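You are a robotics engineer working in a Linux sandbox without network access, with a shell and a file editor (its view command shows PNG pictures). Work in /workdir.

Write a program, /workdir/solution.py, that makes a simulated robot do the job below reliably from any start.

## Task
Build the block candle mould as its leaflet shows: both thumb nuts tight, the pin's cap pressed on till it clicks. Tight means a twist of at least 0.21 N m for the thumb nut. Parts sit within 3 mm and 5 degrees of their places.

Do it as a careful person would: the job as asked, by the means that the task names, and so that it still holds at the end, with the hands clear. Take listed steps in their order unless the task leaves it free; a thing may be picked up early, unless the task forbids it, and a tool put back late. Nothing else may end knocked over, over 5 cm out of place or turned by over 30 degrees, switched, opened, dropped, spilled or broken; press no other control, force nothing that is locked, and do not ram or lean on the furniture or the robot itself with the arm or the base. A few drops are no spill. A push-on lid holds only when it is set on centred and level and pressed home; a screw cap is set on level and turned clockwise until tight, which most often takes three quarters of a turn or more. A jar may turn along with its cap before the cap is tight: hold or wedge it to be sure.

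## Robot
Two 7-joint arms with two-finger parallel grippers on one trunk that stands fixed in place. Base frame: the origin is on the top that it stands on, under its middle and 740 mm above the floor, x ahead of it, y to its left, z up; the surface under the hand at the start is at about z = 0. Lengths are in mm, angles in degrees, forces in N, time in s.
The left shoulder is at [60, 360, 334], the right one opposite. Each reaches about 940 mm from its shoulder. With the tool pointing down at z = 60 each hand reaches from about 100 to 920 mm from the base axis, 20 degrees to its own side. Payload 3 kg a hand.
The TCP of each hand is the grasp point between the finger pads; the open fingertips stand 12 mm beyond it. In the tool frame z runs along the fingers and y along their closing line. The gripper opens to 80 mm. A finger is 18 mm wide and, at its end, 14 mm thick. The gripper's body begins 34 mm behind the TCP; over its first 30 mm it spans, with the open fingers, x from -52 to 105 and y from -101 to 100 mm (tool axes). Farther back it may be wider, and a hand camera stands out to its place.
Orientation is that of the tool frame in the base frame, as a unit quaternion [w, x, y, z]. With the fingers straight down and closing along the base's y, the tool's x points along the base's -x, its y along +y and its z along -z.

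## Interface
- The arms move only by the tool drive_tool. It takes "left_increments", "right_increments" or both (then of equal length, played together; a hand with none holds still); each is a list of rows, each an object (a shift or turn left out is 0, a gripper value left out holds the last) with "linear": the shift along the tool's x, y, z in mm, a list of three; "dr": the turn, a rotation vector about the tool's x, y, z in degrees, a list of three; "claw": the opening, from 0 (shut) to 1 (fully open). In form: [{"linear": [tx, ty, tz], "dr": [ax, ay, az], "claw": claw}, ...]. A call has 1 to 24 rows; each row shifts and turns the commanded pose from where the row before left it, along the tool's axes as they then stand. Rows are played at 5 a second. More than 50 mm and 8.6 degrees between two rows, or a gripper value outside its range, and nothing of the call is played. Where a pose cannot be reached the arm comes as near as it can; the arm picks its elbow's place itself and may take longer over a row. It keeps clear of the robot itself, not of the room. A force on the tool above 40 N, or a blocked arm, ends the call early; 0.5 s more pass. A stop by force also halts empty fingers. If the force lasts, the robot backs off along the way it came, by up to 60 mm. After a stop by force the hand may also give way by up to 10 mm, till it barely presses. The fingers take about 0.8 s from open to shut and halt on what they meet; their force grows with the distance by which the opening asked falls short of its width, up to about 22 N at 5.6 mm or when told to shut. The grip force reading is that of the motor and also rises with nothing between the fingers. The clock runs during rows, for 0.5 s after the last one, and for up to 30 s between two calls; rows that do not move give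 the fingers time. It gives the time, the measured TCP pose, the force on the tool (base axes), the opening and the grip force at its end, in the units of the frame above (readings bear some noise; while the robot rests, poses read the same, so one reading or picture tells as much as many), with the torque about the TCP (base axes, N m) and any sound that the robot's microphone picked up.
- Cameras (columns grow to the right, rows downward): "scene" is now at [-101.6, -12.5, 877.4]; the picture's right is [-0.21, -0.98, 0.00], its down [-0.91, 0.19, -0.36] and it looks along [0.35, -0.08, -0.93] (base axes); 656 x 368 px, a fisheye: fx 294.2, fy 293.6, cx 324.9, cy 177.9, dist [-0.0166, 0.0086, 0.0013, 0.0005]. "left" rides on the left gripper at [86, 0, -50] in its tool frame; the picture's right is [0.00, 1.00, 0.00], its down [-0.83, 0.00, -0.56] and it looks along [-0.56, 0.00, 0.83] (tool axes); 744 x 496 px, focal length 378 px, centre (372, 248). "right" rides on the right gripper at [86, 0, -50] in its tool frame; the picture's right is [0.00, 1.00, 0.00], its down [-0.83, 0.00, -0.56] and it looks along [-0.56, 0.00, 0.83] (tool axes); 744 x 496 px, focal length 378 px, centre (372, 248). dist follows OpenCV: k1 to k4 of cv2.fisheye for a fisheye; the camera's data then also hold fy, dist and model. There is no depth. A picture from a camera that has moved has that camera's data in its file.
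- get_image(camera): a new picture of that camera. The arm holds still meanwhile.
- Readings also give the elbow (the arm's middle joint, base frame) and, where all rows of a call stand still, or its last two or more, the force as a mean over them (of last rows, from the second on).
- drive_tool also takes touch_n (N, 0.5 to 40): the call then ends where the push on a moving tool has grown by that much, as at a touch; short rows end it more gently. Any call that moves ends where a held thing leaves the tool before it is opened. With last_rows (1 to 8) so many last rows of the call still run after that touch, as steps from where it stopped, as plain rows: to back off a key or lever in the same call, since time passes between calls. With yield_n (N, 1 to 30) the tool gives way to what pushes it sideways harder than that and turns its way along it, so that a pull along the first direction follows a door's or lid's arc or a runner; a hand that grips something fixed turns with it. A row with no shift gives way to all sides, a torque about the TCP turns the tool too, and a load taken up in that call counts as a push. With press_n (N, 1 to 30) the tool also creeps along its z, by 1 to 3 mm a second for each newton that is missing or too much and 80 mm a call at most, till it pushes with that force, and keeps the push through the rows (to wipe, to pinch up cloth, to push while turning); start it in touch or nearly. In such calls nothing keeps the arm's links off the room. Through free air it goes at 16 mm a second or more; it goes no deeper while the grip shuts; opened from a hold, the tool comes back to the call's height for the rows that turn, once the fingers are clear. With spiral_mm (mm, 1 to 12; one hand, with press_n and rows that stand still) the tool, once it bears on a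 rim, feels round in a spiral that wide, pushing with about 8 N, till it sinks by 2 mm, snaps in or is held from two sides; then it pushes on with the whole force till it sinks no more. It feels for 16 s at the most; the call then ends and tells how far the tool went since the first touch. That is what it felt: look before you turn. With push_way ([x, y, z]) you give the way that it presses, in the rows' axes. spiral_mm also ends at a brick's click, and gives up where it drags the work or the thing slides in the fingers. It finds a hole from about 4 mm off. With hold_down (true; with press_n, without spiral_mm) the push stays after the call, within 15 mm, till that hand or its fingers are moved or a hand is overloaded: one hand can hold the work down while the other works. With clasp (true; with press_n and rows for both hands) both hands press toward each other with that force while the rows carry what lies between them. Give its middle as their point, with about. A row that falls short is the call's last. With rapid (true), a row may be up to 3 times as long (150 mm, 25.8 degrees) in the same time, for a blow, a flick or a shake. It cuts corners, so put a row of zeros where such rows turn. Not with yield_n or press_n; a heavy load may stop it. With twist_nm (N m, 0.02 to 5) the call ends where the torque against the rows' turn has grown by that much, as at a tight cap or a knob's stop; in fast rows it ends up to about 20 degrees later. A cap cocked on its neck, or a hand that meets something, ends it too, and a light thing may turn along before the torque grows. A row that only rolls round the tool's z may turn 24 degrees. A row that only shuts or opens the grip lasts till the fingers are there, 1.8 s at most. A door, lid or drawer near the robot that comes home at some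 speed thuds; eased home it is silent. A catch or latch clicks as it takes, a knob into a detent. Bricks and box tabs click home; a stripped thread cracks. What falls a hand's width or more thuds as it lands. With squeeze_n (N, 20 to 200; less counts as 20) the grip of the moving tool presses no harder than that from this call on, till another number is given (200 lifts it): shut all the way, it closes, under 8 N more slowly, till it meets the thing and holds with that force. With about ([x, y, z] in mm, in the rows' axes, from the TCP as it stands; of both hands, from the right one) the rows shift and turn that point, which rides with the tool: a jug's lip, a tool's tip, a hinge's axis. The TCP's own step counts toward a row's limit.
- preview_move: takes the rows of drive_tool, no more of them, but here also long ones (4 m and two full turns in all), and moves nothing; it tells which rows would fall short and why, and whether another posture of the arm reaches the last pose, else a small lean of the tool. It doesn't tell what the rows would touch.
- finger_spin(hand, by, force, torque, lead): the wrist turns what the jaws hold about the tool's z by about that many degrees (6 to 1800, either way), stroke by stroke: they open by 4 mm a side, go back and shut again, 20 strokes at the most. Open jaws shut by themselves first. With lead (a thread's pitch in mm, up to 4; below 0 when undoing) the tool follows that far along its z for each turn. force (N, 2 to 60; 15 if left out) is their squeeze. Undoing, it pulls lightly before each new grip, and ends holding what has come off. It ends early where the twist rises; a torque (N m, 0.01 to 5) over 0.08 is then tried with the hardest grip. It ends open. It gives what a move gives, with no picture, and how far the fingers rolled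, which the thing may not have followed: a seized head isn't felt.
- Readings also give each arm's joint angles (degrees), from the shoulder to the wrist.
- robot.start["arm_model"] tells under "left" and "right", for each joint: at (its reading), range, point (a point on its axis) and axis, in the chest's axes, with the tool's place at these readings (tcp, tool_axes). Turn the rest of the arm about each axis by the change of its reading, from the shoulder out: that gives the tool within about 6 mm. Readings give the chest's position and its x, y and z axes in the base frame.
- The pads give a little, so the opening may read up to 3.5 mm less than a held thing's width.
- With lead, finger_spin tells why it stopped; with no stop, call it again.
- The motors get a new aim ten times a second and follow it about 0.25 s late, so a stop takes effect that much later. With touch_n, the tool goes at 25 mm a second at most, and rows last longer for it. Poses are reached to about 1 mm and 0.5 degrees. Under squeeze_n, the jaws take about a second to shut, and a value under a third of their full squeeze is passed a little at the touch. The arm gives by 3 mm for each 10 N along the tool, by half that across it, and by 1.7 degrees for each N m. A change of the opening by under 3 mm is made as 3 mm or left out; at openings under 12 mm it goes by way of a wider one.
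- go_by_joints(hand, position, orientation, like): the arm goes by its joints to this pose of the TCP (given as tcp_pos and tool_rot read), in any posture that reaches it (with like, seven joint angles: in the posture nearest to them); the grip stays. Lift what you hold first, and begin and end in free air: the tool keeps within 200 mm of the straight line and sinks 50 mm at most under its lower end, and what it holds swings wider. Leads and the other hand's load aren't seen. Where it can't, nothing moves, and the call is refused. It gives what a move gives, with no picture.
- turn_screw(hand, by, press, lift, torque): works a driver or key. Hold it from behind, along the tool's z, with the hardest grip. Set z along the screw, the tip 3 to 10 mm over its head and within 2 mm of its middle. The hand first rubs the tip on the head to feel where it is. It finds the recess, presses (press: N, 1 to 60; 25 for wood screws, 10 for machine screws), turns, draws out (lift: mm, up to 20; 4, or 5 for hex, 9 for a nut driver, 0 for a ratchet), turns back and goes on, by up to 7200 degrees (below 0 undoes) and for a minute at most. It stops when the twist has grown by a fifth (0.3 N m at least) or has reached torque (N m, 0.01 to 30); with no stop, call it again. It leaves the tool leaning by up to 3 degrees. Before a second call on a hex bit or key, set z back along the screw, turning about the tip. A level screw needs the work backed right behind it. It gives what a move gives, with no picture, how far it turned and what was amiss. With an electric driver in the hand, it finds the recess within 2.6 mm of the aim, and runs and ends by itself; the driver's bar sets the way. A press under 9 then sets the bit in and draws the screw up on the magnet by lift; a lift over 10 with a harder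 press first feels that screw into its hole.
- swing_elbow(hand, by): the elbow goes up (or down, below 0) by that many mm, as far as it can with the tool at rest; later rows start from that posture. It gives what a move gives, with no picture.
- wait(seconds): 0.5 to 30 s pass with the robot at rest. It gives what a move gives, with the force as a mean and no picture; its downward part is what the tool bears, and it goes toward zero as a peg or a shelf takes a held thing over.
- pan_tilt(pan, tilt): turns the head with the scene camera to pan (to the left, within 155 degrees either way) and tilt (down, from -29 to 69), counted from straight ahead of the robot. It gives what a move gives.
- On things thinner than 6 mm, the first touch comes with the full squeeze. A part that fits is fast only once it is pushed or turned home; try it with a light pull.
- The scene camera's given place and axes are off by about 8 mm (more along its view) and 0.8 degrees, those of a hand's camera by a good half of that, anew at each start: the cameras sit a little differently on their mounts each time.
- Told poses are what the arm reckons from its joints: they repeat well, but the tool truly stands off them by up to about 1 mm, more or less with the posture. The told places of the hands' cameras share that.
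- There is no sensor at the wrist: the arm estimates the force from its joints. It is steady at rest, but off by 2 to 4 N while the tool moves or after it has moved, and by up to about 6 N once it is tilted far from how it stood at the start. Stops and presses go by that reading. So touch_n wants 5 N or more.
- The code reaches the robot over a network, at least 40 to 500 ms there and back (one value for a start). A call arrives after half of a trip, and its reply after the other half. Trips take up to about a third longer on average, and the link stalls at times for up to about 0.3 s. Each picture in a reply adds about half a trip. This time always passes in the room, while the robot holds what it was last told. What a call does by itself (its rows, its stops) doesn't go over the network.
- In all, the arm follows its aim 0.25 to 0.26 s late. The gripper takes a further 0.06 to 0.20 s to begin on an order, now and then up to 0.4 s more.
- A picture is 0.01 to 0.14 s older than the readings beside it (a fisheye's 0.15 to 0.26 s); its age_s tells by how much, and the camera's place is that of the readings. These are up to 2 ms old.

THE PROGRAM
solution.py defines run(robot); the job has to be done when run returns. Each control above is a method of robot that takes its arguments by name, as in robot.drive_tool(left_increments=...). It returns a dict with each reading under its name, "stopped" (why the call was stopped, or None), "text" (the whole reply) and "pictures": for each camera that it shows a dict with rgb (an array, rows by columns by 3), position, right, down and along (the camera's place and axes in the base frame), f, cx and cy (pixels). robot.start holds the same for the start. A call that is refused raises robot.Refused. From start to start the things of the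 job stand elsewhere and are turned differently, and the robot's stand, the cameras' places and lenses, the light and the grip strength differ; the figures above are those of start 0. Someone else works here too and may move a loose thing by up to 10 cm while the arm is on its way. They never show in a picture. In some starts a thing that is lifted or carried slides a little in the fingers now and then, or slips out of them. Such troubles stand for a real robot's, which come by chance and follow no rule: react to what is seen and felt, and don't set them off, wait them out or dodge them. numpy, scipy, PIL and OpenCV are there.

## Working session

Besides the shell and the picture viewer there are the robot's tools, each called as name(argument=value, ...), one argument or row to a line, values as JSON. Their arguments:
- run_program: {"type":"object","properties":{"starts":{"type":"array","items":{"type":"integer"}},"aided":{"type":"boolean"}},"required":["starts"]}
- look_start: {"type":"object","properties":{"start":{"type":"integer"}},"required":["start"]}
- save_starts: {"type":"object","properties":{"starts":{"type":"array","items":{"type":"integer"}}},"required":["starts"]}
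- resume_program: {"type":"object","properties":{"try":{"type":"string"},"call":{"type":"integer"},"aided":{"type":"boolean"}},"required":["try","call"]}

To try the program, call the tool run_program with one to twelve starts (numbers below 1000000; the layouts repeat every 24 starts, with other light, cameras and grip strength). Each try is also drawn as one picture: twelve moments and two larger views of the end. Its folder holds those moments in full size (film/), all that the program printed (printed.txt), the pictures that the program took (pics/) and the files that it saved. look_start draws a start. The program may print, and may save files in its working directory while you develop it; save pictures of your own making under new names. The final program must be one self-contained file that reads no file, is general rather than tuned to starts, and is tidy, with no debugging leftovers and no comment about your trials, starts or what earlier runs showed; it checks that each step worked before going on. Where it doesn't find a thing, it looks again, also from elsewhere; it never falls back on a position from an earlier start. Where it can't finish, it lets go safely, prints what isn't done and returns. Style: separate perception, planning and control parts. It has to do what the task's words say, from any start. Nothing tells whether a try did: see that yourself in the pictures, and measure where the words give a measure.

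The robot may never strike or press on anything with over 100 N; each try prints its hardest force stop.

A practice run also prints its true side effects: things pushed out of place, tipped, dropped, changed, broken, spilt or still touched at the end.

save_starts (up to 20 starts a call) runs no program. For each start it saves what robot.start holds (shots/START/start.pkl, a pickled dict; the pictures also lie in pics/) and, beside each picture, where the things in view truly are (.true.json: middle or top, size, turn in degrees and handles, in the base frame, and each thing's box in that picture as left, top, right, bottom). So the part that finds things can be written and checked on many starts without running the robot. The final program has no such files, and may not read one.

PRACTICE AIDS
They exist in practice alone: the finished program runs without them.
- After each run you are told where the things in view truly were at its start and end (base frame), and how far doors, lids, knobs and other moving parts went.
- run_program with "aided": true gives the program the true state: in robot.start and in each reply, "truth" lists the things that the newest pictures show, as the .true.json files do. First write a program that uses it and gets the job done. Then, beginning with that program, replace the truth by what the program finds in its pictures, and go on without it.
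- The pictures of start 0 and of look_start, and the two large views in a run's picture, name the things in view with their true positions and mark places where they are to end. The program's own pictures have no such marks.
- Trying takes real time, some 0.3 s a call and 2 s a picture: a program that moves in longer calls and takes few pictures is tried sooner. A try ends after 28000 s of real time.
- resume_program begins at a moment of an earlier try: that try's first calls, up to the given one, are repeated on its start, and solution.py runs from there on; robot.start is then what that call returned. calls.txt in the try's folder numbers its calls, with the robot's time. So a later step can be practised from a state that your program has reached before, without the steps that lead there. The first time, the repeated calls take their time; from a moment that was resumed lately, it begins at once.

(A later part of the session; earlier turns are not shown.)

```bash
cd /workdir; ls; ls src dev; wc -l src/*.py; cat src/10_geometry.py src/20_kit.py
```

```text
dev
pics
runs
shots
solution.py
src
start0
tmp
dev:
ba.py
base0.py
env.py
lay.py
layouts.pkl
meas.py
meas2.py
meas3.py
mont.py
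p_over.py
p_self.py
t_find.py
t_fit.py
t_kin.py
t_plan.py
t_reach.py
t_tab.py
world.py

src:
10_geometry.py
20_kit.py
30_perception.py
40_arm_model.py
50_planner.py
  113 src/10_geometry.py
  258 src/20_kit.py
  257 src/30_perception.py
  126 src/40_arm_model.py
  170 src/50_planner.py
  924 total
"""Builds the block candle mould as its leaflet shows.

The file has five parts: geometry, the kit, perception, planning and control, and then the job.
Lengths are in mm and angles in degrees; poses are 4 x 4 matrices in the robot's base frame.
"""
import itertools
from dataclasses import dataclass, field

import cv2
import numpy as np
from scipy.spatial import cKDTree
from scipy.spatial.transform import Rotation


class Trouble(Exception):
    """A step did not work; the text says what was seen or felt."""


# ================================================================================================
# Geometry
# ================================================================================================

def shift(x=0.0, y=0.0, z=0.0):
    pose = np.eye(4)
    pose[:3, 3] = x, y, z
    return pose


def turn(x=0.0, y=0.0, z=0.0):
    """The turn about the rotation vector (x, y, z)."""
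    pose = np.eye(4)
    pose[:3, :3] = cv2.Rodrigues(np.radians([float(x), float(y), float(z)]))[0]
    return pose


def upright(x, y, z=0.0, yaw=0.0):
    return shift(x, y, z) @ turn(z=yaw)


def nudge(step):
    """The pose of six numbers: a shift, then a rotation vector."""
    return shift(*step[:3]) @ turn(*step[3:6])


def as_step(pose):
    return np.r_[pose[:3, 3], Rotation.from_matrix(pose[:3, :3]).as_rotvec(degrees=True)]


def inverse(pose):
    return np.linalg.inv(pose)


def between(start, end, length, angle=8.0):
    """Poses in equal steps on the straight way from one pose to another, without the first."""
    step = as_step(inverse(start) @ end)
    count = int(np.ceil(max(np.linalg.norm(step[:3]) / length, np.linalg.norm(step[3:]) / angle, 1e-6)))
    return [start @ nudge(step * (k + 1) / count) for k in range(count)]


def carry(pose, points):
    return np.asarray(points, float) @ pose[:3, :3].T + pose[:3, 3]


def yaw_of(pose):
    return float(np.degrees(np.arctan2(pose[1, 0], pose[0, 0])))


def tilt_of(pose):
    return float(np.degrees(np.arccos(np.clip(pose[2, 2], -1, 1))))


def levelled(pose):
    return upright(*pose[:3, 3], yaw_of(pose))


def apart(first, second):
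    """The level distance between two poses."""
    return float(np.linalg.norm(first[:2, 3] - second[:2, 3]))


def unit(vectors):
    return vectors / np.maximum(np.linalg.norm(vectors, axis=-1, keepdims=True), 1e-9)


def box(x, y, z):
    """A box from its three (low, high) spans; a single number is a half width."""
    return np.array([(-span, span) if np.isscalar(span) else span for span in (x, y, z)], float).T


def box_distance(points, boxes):
    """Signed distances of points (..., 3) from each of the boxes: (..., number of boxes)."""
    boxes = np.asarray(boxes)
    out = np.maximum(boxes[:, 0] - points[..., None, :], points[..., None, :] - boxes[:, 1])
    return np.linalg.norm(np.maximum(out, 0), axis=-1) + np.minimum(out.max(axis=-1), 0)


def box_skin(solid, spacing):
    """Points on the faces of a box."""
    axes = [np.linspace(low, high, int(np.ceil((high - low) / spacing)) + 1) for low, high in solid.T]
    grid = np.stack(np.meshgrid(*axes), -1).reshape(-1, 3)
    return grid[((grid == solid[0]) | (grid == solid[1])).any(axis=1)]


def rectangle(half_x, half_y, x=0.0, y=0.0):
    return np.array([[-1, -1], [1, -1], [1, 1], [-1, 1]]) * [half_x, half_y] + [x, y]


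def ring(radius, sides, x=0.0, y=0.0):
    angles = np.arange(sides) * 2 * np.pi / sides
    return np.c_[x + radius * np.cos(angles), y + radius * np.sin(angles)]


FINGERS_DOWN = np.diag([-1.0, 1.0, -1.0, 1.0])


# ================================================================================================
# The kit
# ================================================================================================

class Shape:
    """The edges that a camera can see of a thing, and boxes that fill it."""

    def __init__(self, spacing, *solids):
        self.spacing = spacing
        self.solids = np.array(solids)
        self.skin = np.concatenate([box_skin(solid, max(5.0, spacing)) for solid in solids])
        self.corners = np.concatenate([box_skin(solid, 999) for solid in solids])
        self.edges = np.zeros((0, 4, 3))  # a point, the edge's way, and the normals of its two faces
        self.rods = []

    def line(self, start, end, face, other_face):
        start, way = np.array(start, float), np.subtract(end, start)
        count = max(1, round(np.linalg.norm(way) / self.spacing) - 1)
        samples = [[start + way * (k + 1) / (count + 1), unit(way), face, other_face]
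                   for k in range(count)]
        self.edges = np.concatenate([self.edges, samples])
        return self

    def rim(self, outline, z, up=1, hole=False):
        """The border of a face that looks up or down; outlines run anticlockwise."""
        for start, end in zip(outline, np.roll(outline, -1, axis=0)):
            side = [0, 0, up] if hole else np.cross([*unit(end - start), 0], [0, 0, 1])
            self.line([*start, z], [*end, z], [0, 0, up], side)
        return self

    def prism(self, outline, low, high):
        ways = np.c_[unit(np.roll(outline, -1, axis=0) - outline), np.zeros(len(outline))]
        for corner, before, after in zip(outline, np.roll(ways, 1, axis=0), ways):
            if np.cross(before, after)[2] > 0:
                self.line([*corner, low], [*corner, high], *np.cross([before, after], [0, 0, 1]))
        return self.rim(outline, high).rim(outline, low, up=-1)

    def bore(self, outline, low, high):
        return self.rim(outline, high, hole=True).rim(outline, low, up=-1, hole=True)

    def brow(self, outline, z):
        """A rounded upper border, which shows only on the far side."""
        for start, end in zip(outline, np.roll(outline, -1, axis=0)):
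            inward = np.cross([0, 0, 1], [*unit(end - start), 0]) + [0, 0, 0.15]
            self.line([*start, z], [*end, z], inward, inward)
        return self

    def rod(self, radius, low, high, x=0.0):
        self.rods.append((radius, low, high, x))
        return self

    def seen_from(self, eye):
        """Points on the edges that face an eye, and the edges' ways there."""
        facing = np.einsum('nk,nfk->nf', unit(eye - self.edges[:, 0]), self.edges[:, 2:]).max(axis=1)
        seen = [self.edges[facing > 0.12, :2]]
        for radius, low, high, x in self.rods:
            off = eye[:2] - [x, 0]
            if np.linalg.norm(off) > 2 * radius:
                heights = np.linspace(low, high, round((high - low) / self.spacing) + 2)[1:-1]
                for side in (1, -1):
                    angle = np.arctan2(off[1], off[0]) + side * np.arccos(radius / np.linalg.norm(off))
                    seen.append([[[x + radius * np.cos(angle), radius * np.sin(angle), z], [0, 0, 1]]
                                 for z in heights])
        return np.concatenate(seen).transpose(1, 0, 2)


def level_spots(outline, z):
    return np.c_[outline, np.full(len(outline), z)]


def axis_spots(low, high):
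    return np.outer(np.linspace(low, high, 6), [0, 0, 1])


BASE_TOP, STUD_X, STUD_TIP, SOCKET_AT, POST_TOP, PIN_TIP = 20.0, 78.0, 138.0, 36.0, 106.0, 144.0
SOCKETS = rectangle(SOCKET_AT, SOCKET_AT)


def base_shape():
    studs = [box((x - r, x + r), r, span) for x in (-STUD_X, STUD_X)
             for r, span in ((6, (BASE_TOP, POST_TOP)), (3, (POST_TOP, STUD_TIP)))]
    shape = Shape(3.0, box(95, 56, (0, BASE_TOP)), *studs).prism(rectangle(95, 56), 0, BASE_TOP)
    shape.rim(rectangle(24, 24), BASE_TOP, hole=True)
    for x, y in SOCKETS:
        shape.rim(rectangle(9.5, 9.5, x, y), BASE_TOP, hole=True)
    for x in (-STUD_X, STUD_X):
        shape.rod(6, BASE_TOP, POST_TOP, x).rod(3, POST_TOP + 2, STUD_TIP - 2, x)
    return shape


def post_shape():
    side = np.array([(-9, -9), (-2.5, -9), (-2.5, -5), (2.5, -5), (2.5, -9)])
    outline = np.concatenate([side @ turn(z=90 * k)[:2, :2].T for k in range(4)])
    ribs = [box(x, y, (0, 100)) for x in ((-9, -2.5), (2.5, 9)) for y in ((-9, -2.5), (2.5, 9))]
    shape = Shape(5.0, box(5, 5, (0, 100)), *ribs).prism(outline, 0, 100)
    shape.spacing = 1.3
    return shape.rim(outline, 100).rim(outline, 0, up=-1)


def wall_shape():
    shape = Shape(4.0, box(30.5, 2, (0, 86))).prism(rectangle(30.5, 2), 0, 86)
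    shape.spacing = 1.0
    for x in (-30.5, 30.5):
        for z, up in ((0, -1), (86, 1)):
            shape.line([x, -2, z], [x, 2, z], [0, 0, up], [np.sign(x), 0, 0])
    return shape


def frame_shape():
    half = np.array([(-47, -47), (47, -47), (47, -13), (90, -13), (90, 13), (47, 13)])
    rails = [box(*spans, (0, 10)) for rail in ((-47, -29), (29, 47))
             for spans in ((47, rail), (rail, 47))]
    shape = Shape(3.0, *rails, box((47, 90), 13, (0, 10)), box((-90, -47), 13, (0, 10)))
    shape.prism(np.r_[half, -half], 0, 10).prism(rectangle(29, 29)[::-1], 0, 10)
    return shape.bore(ring(3.75, 12, STUD_X), 0, 10).bore(ring(3.75, 12, -STUD_X), 0, 10)


def bar_shape():
    shape = Shape(3.0, box(90, 9, (0, 8))).prism(rectangle(90, 9), 0, 8).bore(ring(3.3, 12), 0, 8)
    return shape.bore(ring(3.75, 12, STUD_X), 0, 8).bore(ring(3.75, 12, -STUD_X), 0, 8)


def rack_shape():
    shape = Shape(5.0, box(73.3, 126.2, (0, 18))).prism(rectangle(73.3, 126.2), 0, 18)
    for x, y in rectangle(25, 25, -26.5, 78.5):
        shape.rim(rectangle(10, 10, x, y), 18, hole=True)
    return shape.rim(ring(11.4, 24, 50.4, 78.5), 18, hole=True)


@dataclass(eq=False)
class Hold:
    """A way to hold a part: the tool's pose in the part's frame, and the width between the fingers."""
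    pose: np.ndarray
    width: float
    cost: float = 0.0


def holds(width, floor, places, yaws, pitches=(0, 12, -12, 25, -25, 38, -38, 50)):
    """Holds whose fingertips reach down to a floor, at places (x, y) of the part turned by yaws."""
    found = []
    for (rank, (x, y)), yaw, pitch in itertools.product(enumerate(places), yaws, pitches):
        lean = np.radians(abs(pitch))
        at = turn(z=yaw) @ shift(x, y, floor + 12 * np.cos(lean) + 9 * np.sin(lean))
        found.append(Hold(at @ FINGERS_DOWN @ turn(y=pitch), width, abs(pitch) / 12 + 0.3 * rank))
    return found


@dataclass(eq=False)
class Kind:
    """One sort of thing. Its frame has the origin under its middle and z up, as it is built in."""
    name: str
    shape: Shape
    paint: str
    spots: np.ndarray  # points inside it, where a camera sees its paint
    period: float = 180.0  # the turn about z after which it looks the same
    rests: tuple = (np.eye(4),)  # the ways it can lie on the table
    holds: list = field(default_factory=list)

    @property
    def twins(self):
        """The turns that leave it looking the same."""
        return [turn(z=yaw) for yaw in np.arange(0, 360, self.period or 22.5)]


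BASE = Kind('base', base_shape(), 'metal', level_spots(np.r_[[(0, 0)], rectangle(88, 49)], 18))
RACK = Kind('rack', rack_shape(), 'wood', period=360.0,
            spots=level_spots(np.r_[[(30, 0)], rectangle(45, 118, 20), rectangle(18, 40, 45)], 16))
LEAFLET = Kind('leaflet', Shape(12.0, box(210, (0, 4), (0, 297))).prism(rectangle(210, 2, 0, 2), 0, 297),
               'paper', np.array([(x, 2, 6) for x in (0, -200, -100, 100, 200)]), 360.0, (turn(x=-27),))
PAD = Kind('pad', Shape(2.0, box(23, 23, (0, 14))).prism(rectangle(23, 23), 0, 14)
           .rim(ring(11, 24), 14, hole=True), 'pink', level_spots(ring(17, 8), 12), 90.0)
PIN = Kind('pin', Shape(3.0, box(2, 2, (0, 118)), box(10, 10, (0, 3))).rod(2, 4, 116)
           .rim(ring(10, 24), 3), 'metal', axis_spots(5, 110), 0.0)
POST = Kind('post', post_shape(), 'metal', axis_spots(25, 95), 90.0)
WALL_SPOTS = np.array([(x, 0, z) for z in (50, 80) for x in (0, -20, 20)])
FLUTED_WALL = Kind('fluted wall', wall_shape(), 'teal', WALL_SPOTS)
SMOOTH_WALL = Kind('smooth wall', wall_shape(), 'amber', WALL_SPOTS)
FRAME = Kind('frame', frame_shape(), 'black',
             level_spots(np.r_[ring(38, 4), rectangle(38, 38), [(62, 0), (-62, 0)]], 8),
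             rests=(shift(z=12),))
BAR = Kind('bar', bar_shape(), 'red', level_spots([(x, 0) for x in (12, -12, 45, -45, 66, -66)], 6),
           rests=(shift(z=12),))
NUT = Kind('nut', Shape(2.0, box(13.6, 13.6, (0, 13))).rim(ring(13.8, 36), 13).rod(13.8, 3, 13)
           .rim(ring(13.8, 36), 3, up=-1).rim(ring(3.25, 12), 13, hole=True),
           'brass', level_spots(ring(8.5, 6), 11), 0.0)
CAP = Kind('cap', Shape(1.5, box(9, 9, (0, 15))).rim(ring(9, 36), 0, up=-1).rod(9, 0, 12)
           .brow(ring(8.5, 36), 14.2), 'black', level_spots(np.r_[[(0, 0)], ring(4, 5)], 8), 0.0)

HALVES, QUARTERS, ALL_ROUND = (0, 180), (0, 90, 180, 270), np.arange(0, 360, 22.5)
PAD.holds = holds(46, 4.5, [(0, 0), (-15, 0), (15, 0)], QUARTERS)
PIN.holds = holds(4, 98, [(0, 0)], ALL_ROUND)
POST.holds = holds(18, 77, [(0, 0)], QUARTERS)
FLUTED_WALL.holds = SMOOTH_WALL.holds = holds(4, 67, [(0, 0), (-12, 0), (12, 0)], HALVES)
FRAME.holds = holds(18, 1, [(17, 38), (17, -38), (-17, 38), (-17, -38)], HALVES) + holds(
    26, 1, [(60, 0), (-60, 0)], HALVES)
BAR.holds = holds(18, 1, [(-14, 0), (14, 0), (-45, 0), (45, 0)], HALVES)
NUT.holds = holds(27.5, 2.5, [(0, 0)], ALL_ROUND)
CAP.holds = holds(18, 2, [(0, 0)], ALL_ROUND)


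@dataclass(eq=False)
class Seat:
    """Where a part belongs on another, and through what depth it is guided on its way down."""
    kind: Kind
    place: np.ndarray
    depth: float
    on: object = None
    drops: tuple = (0,)  # the heights above its place at which it may be let go

    @property
    def pose(self):
        return self.place if self.on is None else self.on.pose @ self.place


def leaflet_steps(base):
    """The seats of the leaflet's steps 2 to 9, in their order."""
    walls = [Seat(kind, turn(z=yaw) @ shift(0, SOCKET_AT, BASE_TOP), 86, base, (0, 8, 14, 20))
             for kind, yaw in ((FLUTED_WALL, 90), (FLUTED_WALL, 270), (SMOOTH_WALL, 0), (SMOOTH_WALL, 180))]
    return [Seat(PAD, shift(z=17), 3, base), Seat(PIN, shift(z=26), 5, base),
            *(Seat(POST, shift(x, y, 6), 14, base) for x, y in SOCKETS), *walls,
            Seat(FRAME, shift(z=POST_TOP), 32, base), Seat(BAR, shift(z=116), 28, base),
            *(Seat(NUT, shift(x, 0, 124), 14, base) for x in (-STUD_X, STUD_X)),
            Seat(CAP, shift(z=133), 11, base)]


def rack_slots(rack):
    """The rack's slots; either kind of wall may stand in those of the walls."""
    return [Seat(PIN, shift(50.4, 78.5, 5), 13, rack),
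            *(Seat(POST, shift(x, y, 5), 13, rack) for x, y in rectangle(25, 25, -26.5, 78.5)),
            *(Seat(kind, shift(-26.5, 3.5 - 38 * k, 5), 13, rack)
              for k in range(4) for kind in (FLUTED_WALL, SMOOTH_WALL))]


@dataclass(eq=False)
class Thing:
    """A thing in the room. Its place is counted from what it stands on, and moves with that."""
    kind: Kind
    place: np.ndarray
    on: object = None

    @property
    def pose(self):
        return self.place if self.on is None else self.on.pose @ self.place

    def put(self, pose, on=None):
        self.place, self.on = pose if on is None else inverse(on.pose) @ pose, on


def hand_solids(opening):
    """Boxes that fill the gripper and its camera, in the tool frame; the first six are the fingers."""
    fingers = [box(half, np.sort(side * (opening / 2 + np.array(out))), span) for side in (1, -1)
               for half, out, span in ((9, (0, 14), (-10, 12)), (10.5, (0, 21), (-22, -10)),
                                       (10.5, (0, 27), (-35, -22)))]
    return np.array([*fingers, box(22, 101, (-103, -34)), box((-52, -22), 16, (-76, -38)),
                     box((76, 117), 14, (-80, -41)), box((22, 100), 14, (-103, -66)),
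                     box(45, 45, (-170, -100))])
```

```bash
cd /workdir; cat src/30_perception.py
```

```text
# ================================================================================================
# Perception
# ================================================================================================

# Spans of hue (degrees), saturation, and brightness as a share of the picture's median.
PAINTS = {
    'metal': ((0, 360), (0, 0.3), (0.25, 9)), 'paper': ((0, 360), (0, 0.35), (0.5, 9)),
    'black': ((0, 360), (0, 0.45), (0, 0.7)), 'wood': ((18, 48), (0.2, 0.75), (0.3, 9)),
    'pink': ((305, 368), (0.12, 0.6), (0.5, 9)), 'red': ((345, 378), (0.4, 1), (0.3, 9)),
    'brass': ((25, 62), (0.5, 1), (0.3, 9)), 'teal': ((140, 215), (0.12, 1), (0.15, 9)),
    'amber': ((20, 55), (0.2, 0.9), (0.25, 9)),
}
LYING = (4, 4, 0.7, 0.3, 0.3, 4)  # how far a first guess at a thing on the table may be off
UNSEEN = 0.35  # what an edge counts for where a picture can't show it


@dataclass
class Sighting:
    pose: np.ndarray
    support: float  # the share of the edge points in view that lie on an edge of the picture
    points: int


class View:
    """One picture of a hand camera, with the pose of the tool and the camera's place on it."""

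    def __init__(self, picture, tool, mount, opening):
        self.rgb = picture['rgb'].astype(np.float32)
        self.focal, self.centre = picture['f'], np.array([picture['cx'], picture['cy']]) - 0.5
        self.tool, self.mount, self.opening = tool, mount, opening
        self._maps = {}

    @property
    def camera(self):
        return self.tool @ self.mount

    @property
    def eye(self):
        return self.camera[:3, 3]

    def pixels(self, points):
        local = (points - self.eye) @ self.camera[:3, :3]
        return local[..., :2] / np.maximum(local[..., 2:], 1e-3) * self.focal + self.centre

    def cells(self, points):
        """Rows and columns of points; those outside the picture fall on its border."""
        at = np.clip(self.pixels(points) + 0.5, 0, np.array(self.rgb.shape[1::-1]) - 1).astype(int)
        return at[..., 1], at[..., 0]

    def _kept(self, key, make):
        if key not in self._maps:
            self._maps[key] = make()
        return self._maps[key]

    @property
    def blind(self):
        """The picture's border, and where it shows the fingers."""
        def make():
            mask = np.ones(self.rgb.shape[:2], np.uint8)
            mask[6:-6, 6:-6] = 0
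            for finger in hand_solids(self.opening)[:6]:
                corners = self.pixels(carry(self.tool, box_skin(finger, 99)))
                cv2.fillConvexPoly(mask, cv2.convexHull(corners.round().astype(np.int32)), 1)
            return cv2.dilate(mask, np.ones((5, 5), np.uint8)) > 0
        return self._kept('blind', make)

    def painted(self, paint):
        """1 where the picture shows a paint, 0 where it doesn't, a half where it is blind or dazzled."""
        def make():
            hue, saturation, value = cv2.split(cv2.cvtColor(cv2.blur(self.rgb, (3, 3)), cv2.COLOR_RGB2HSV))
            hues, *spans = PAINTS[paint]
            mask = (hue - hues[0]) % 360 <= hues[1] - hues[0]
            for levels, (low, high) in zip((saturation, value / np.median(value[~self.blind])), spans):
                mask &= (levels >= low) & (levels <= high)
            glare = (value > 235) & ~mask
            return np.where(self.blind | glare, 0.5, mask).astype(np.float32)
        return self._kept(paint, make)

    def edge_maps(self, spread):
        """For eight ways of an edge: how clear an edge of that way lies within so many pixels."""
        def make():
            smooth = cv2.GaussianBlur(self.rgb, (0, 0), 0.8)
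            gx, gy = (cv2.Sobel(smooth, -1, *order, scale=1 / 8) for order in ((1, 0), (0, 1)))
            rises = [np.linalg.norm(gy * np.float32(np.cos(way)) - gx * np.float32(np.sin(way)), axis=2)
                     for way in np.arange(8) * np.pi / 8]
            disc = cv2.getStructuringElement(cv2.MORPH_ELLIPSE, (2 * spread + 1,) * 2)
            maps = []
            for k in range(8):
                clear = np.clip((rises[k] - 1.5 * rises[k - 4] - 1) / 8, 0, 1)
                clear = cv2.blur(cv2.dilate(clear, disc), (spread | 1, spread | 1))
                maps.append(np.where(self.blind, UNSEEN, clear))
            return np.array(maps, np.float32)
        return self._kept(spread, make)

    def sees(self, points, blockers):
        """Which points are in the picture and behind none of the (pose, boxes) blockers."""
        seen = ~self.blind[self.cells(points)]
        for pose, solids in blockers:
            starts = carry(inverse(pose), points)[:, None]
            ways = unit(carry(inverse(pose), self.eye) - starts) + 1e-9
            low, high = (solids[:, 0] + 0.3 - starts) / ways, (solids[:, 1] - 0.3 - starts) / ways
            enter, leave = np.minimum(low, high).max(axis=2), np.maximum(low, high).min(axis=2)
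            near = np.linalg.norm(self.eye - points, axis=1)[:, None]
            seen &= ~((enter > 0.5) & (enter < leave) & (enter < near)).any(axis=1)
        return seen

    def edge_offsets(self, at, across, reach):
        """How far across, in pixels, the picture's edge lies from each point, and if there is one."""
        steps = np.arange(-reach - 1, reach + 1.01, 0.5)
        beside = np.array([-1, 0, 1])[:, None] * (across[:, None, None, ::-1] * [1, -1])
        grid = at[:, None, None] + steps[:, None, None] * across[:, None, None] + beside
        samples = cv2.remap(self.rgb, grid.reshape(len(at), -1, 2).astype(np.float32), None, cv2.INTER_CUBIC)
        profile = samples.reshape(len(at), len(steps), 3, 3).mean(axis=2)
        rise = np.linalg.norm(profile[:, 2:] - profile[:, :-2], axis=2)
        before, here, after, steps = rise[:, :-2], rise[:, 1:-1], rise[:, 2:], steps[2:-2]
        merit = here * (here >= before) * (here >= after) * np.exp(-0.5 * (steps / reach) ** 2)
        best = np.arange(len(at)), merit.argmax(axis=1)
        bend = np.minimum(before - 2 * here + after, -1e-6)[best]
        return steps[best[1]] + np.clip(0.25 * (before - after)[best] / bend, -0.25, 0.25), merit[best] > 6

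    def outline(self, shape, pose, blockers):
        """The edge points of a shape that this picture should show, and the edges' ways."""
        points, ways = shape.seen_from(carry(inverse(pose), self.eye))
        seen = self.sees(carry(pose, points), [*blockers, (pose, shape.solids)])
        return points[seen], ways[seen]


def fit(views, shape, start, pivot, slack, blockers=(), reaches=(4, 3, 2, 1.5, 1.5)):
    """Draws a pose onto the pictures' edges. Slack is how far it may be off, in the pivot's axes."""
    def placed(step):
        return pivot @ nudge(step) @ inverse(pivot) @ start

    step, stiffness = np.zeros(6), 1 / np.square(slack)
    for reach in reaches:
        pose, rows = placed(step), [np.zeros((0, 8))]
        for view in views:
            points, ways = view.outline(shape, pose, blockers)
            if len(points):
                at = view.pixels(carry(pose, points))
                across = unit(view.pixels(carry(pose, points + 0.1 * ways)) - at)[:, ::-1] * [1, -1]
                slopes = [((view.pixels(carry(placed(step + small), points)) - at) * across).sum(axis=1)
                          for small in np.eye(6) * 0.01]
                rows.append(np.c_[np.transpose(slopes) / 0.01, np.transpose(view.edge_offsets(at, across, reach))])
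        rows = np.concatenate(rows)
        slopes, offsets, found, change = rows[:, :6], rows[:, 6], rows[:, 7] > 0, np.zeros(6)
        for _ in range(5):
            weights = found / (1 + ((offsets - slopes @ change) / max(0.35, reach / 4)) ** 2)
            change = np.linalg.solve(slopes.T * weights @ slopes + np.diag(stiffness),
                                     slopes.T * weights @ offsets - stiffness * step)
        step = step + change
    on_edge = found & (np.abs(offsets - slopes @ change) < 0.8)
    return Sighting(placed(step), on_edge.sum() / max(len(rows), 1), len(rows))


def edge_merit(view, shape, pose, shifts, grain, blockers):
    """How well a shape's edges lie on the picture's when it is moved by each of some close shifts."""
    middle = shift(*shifts.mean(axis=0)) @ pose
    facing = len(shape.seen_from(carry(inverse(middle), view.eye))[0])
    points, ways = view.outline(shape, middle, blockers)
    if not len(points):
        return np.full(len(shifts), UNSEEN)
    some = np.linspace(0, len(points) - 1, min(len(points), 110)).astype(int)
    way = view.pixels(carry(middle, (points + ways)[some])) - view.pixels(carry(middle, points[some]))
    bins = np.round(np.arctan2(way[:, 1], way[:, 0]) * 8 / np.pi).astype(int) % 8
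    spread = int(np.clip(0.7 * grain * view.focal / np.linalg.norm(view.eye - middle[:3, 3]), 1, 6))
    merit = view.edge_maps(spread)[(bins, *view.cells(carry(pose, points[some]) + shifts[:, None]))]
    return UNSEEN + (merit.mean(axis=1) - UNSEEN) * len(points) / facing


def paint_merit(views, kind, pose, shifts=np.zeros((1, 3))):
    """The share of a thing's spots that show its paint, when it is moved by each of the shifts."""
    points = carry(pose, kind.spots) + shifts[:, None]
    return np.mean([view.painted(kind.paint)[view.cells(points)].mean(axis=1) for view in views], axis=0)


def likely_poses(views, shape, trials, grain, blockers):
    """Trials are pairs of a pose and shifts for it. Gives the best of every patch, best first."""
    best = {}
    for pose, shifts in trials:
        patches = (shifts[:, :2] + 25) // 50 @ [1, 1000]
        for patch in np.unique(patches):
            near = shifts[patches == patch]
            merit = np.mean([edge_merit(view, shape, pose, near, grain, blockers) for view in views], axis=0)
            if merit.max() > best.get(patch, (-1,))[0]:
                best[patch] = merit.max(), shift(*near[merit.argmax()]) @ pose
    return [pose for _, pose in sorted(best.values(), key=lambda pair: -pair[0])]


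def lattice(step, *halves):
    """Points a step apart in a box around the origin."""
    axes = [np.arange(-(half // step), half // step + 1) * step for half in halves]
    return np.stack(np.meshgrid(*axes, indexing='ij'), -1).reshape(-1, len(halves)).astype(float)


class Table:
    """Where pictures from above show the table top bare, and where something covers it."""
    GRAIN, CORNER, CELLS = 3.0, np.array([-90.0, -870.0]), (250, 460)

    def __init__(self, views):
        self.views = views
        grid = np.dstack([np.indices(self.CELLS).transpose(1, 2, 0) * self.GRAIN + self.CORNER,
                          np.zeros(self.CELLS)])
        before_robot = (np.abs(grid[..., :2] - [280, -80]) < [200, 380]).all(axis=2)
        bare = np.zeros(self.CELLS, np.uint8)
        for view in views:
            cells = view.cells(grid)
            tint = np.log(cv2.blur(view.rgb, (3, 3))[cells] + 1) @ [[-0.5, 0.5], [1, 0], [-0.5, -0.5]]
            seen = ~view.blind[cells]
            sample = tint[seen & before_robot]
            green, warm = np.median(sample[sample[:, 0] > np.percentile(sample[:, 0], 45)], axis=0)
            bare |= seen & (np.abs(tint - [1.3 * green, warm]) < [0.78 * green, 0.07]).all(axis=2)
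        _, labels, stats, _ = cv2.connectedComponentsWithStats(cv2.morphologyEx(bare, cv2.MORPH_OPEN, np.ones((3, 3))))
        bare = np.uint8((labels > 0) & (stats[labels, cv2.CC_STAT_AREA] > 1000))
        top = cv2.fillConvexPoly(np.zeros_like(bare), cv2.convexHull(cv2.findNonZero(bare)), 1)
        self.points, self.covered = grid[top > 0], grid[top > bare]
        self._room = cv2.distanceTransform(bare, cv2.DIST_L2, 5) * self.GRAIN

    def room(self, points):
        """How far the table is bare around each point."""
        cells = np.clip((points[..., :2] - self.CORNER) / self.GRAIN + 0.5, 0, np.subtract(self.CELLS, 1)).astype(int)
        return self._room[cells[..., 0], cells[..., 1]]

    def find(self, kind, blockers, where=None, yaws=None):
        """Sightings of a kind that lies by itself on the table, best first."""
        grain = self.GRAIN * (2 if np.ptp(kind.shape.corners, axis=0).max() > 150 else 1)
        where, trials = self.covered if where is None else where, []
        where = where[((where[:, :2] - self.CORNER) % grain == 0).all(axis=1)]
        for rest in kind.rests:
            rest = shift(*-carry(rest, kind.spots[0])[:2]) @ rest
            outline = carry(rest, kind.shape.skin)[:, :2]
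            step = np.degrees(1.5 * grain / np.linalg.norm(outline, axis=1).max())
            low, high = yaws or (0, kind.period if abs(rest[2, 2]) > 0.99 else 360)
            for yaw in np.arange(low, max(high, low + 1), step):
                pose, shifts = turn(z=yaw) @ rest, where
                for spot in carry(pose, kind.spots):
                    shifts = shifts[self.room(shifts + spot) <= 2 * self.GRAIN]
                shifts = shifts[self._apartness(kind, pose, shifts) >= 0.3]
                trials.append((pose, shifts[paint_merit(self.views, kind, pose, shifts) >= 0.45]))
        found = []
        for pose in likely_poses(self.views, kind.shape, trials, grain, blockers)[:8]:
            seen = fit(self.views, kind.shape, pose, shift(*pose[:3, 3]), LYING, blockers)
            seen.support *= min(1, seen.points / 30) * (1 + paint_merit(self.views, kind, seen.pose)[0]) / 2
            seen.support *= min(1, 0.5 + self._apartness(kind, seen.pose)[0])
            found.append(seen)
        return sorted(found, key=lambda seen: -seen.support)

    def _apartness(self, kind, pose, shifts=np.zeros((1, 3))):
        """The share of a band around a thing in which the table is bare."""
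        corners = carry(pose, kind.shape.corners)[:, :2].astype(np.float32)
        middle, size, angle = cv2.minAreaRect(corners)
        band = cv2.boxPoints((middle, np.add(size, 18), angle))
        sides = np.roll(band, -1, axis=0) - band
        band = np.concatenate([corner + np.outer(np.arange(0.5, count) / count, side) for corner, side in zip(band, sides)
                               for count in [round(16 * np.linalg.norm(side) / np.linalg.norm(sides, axis=1).sum())]])
        return (self.room(band + shifts[:, None, :2]) > 0).mean(axis=1)
```

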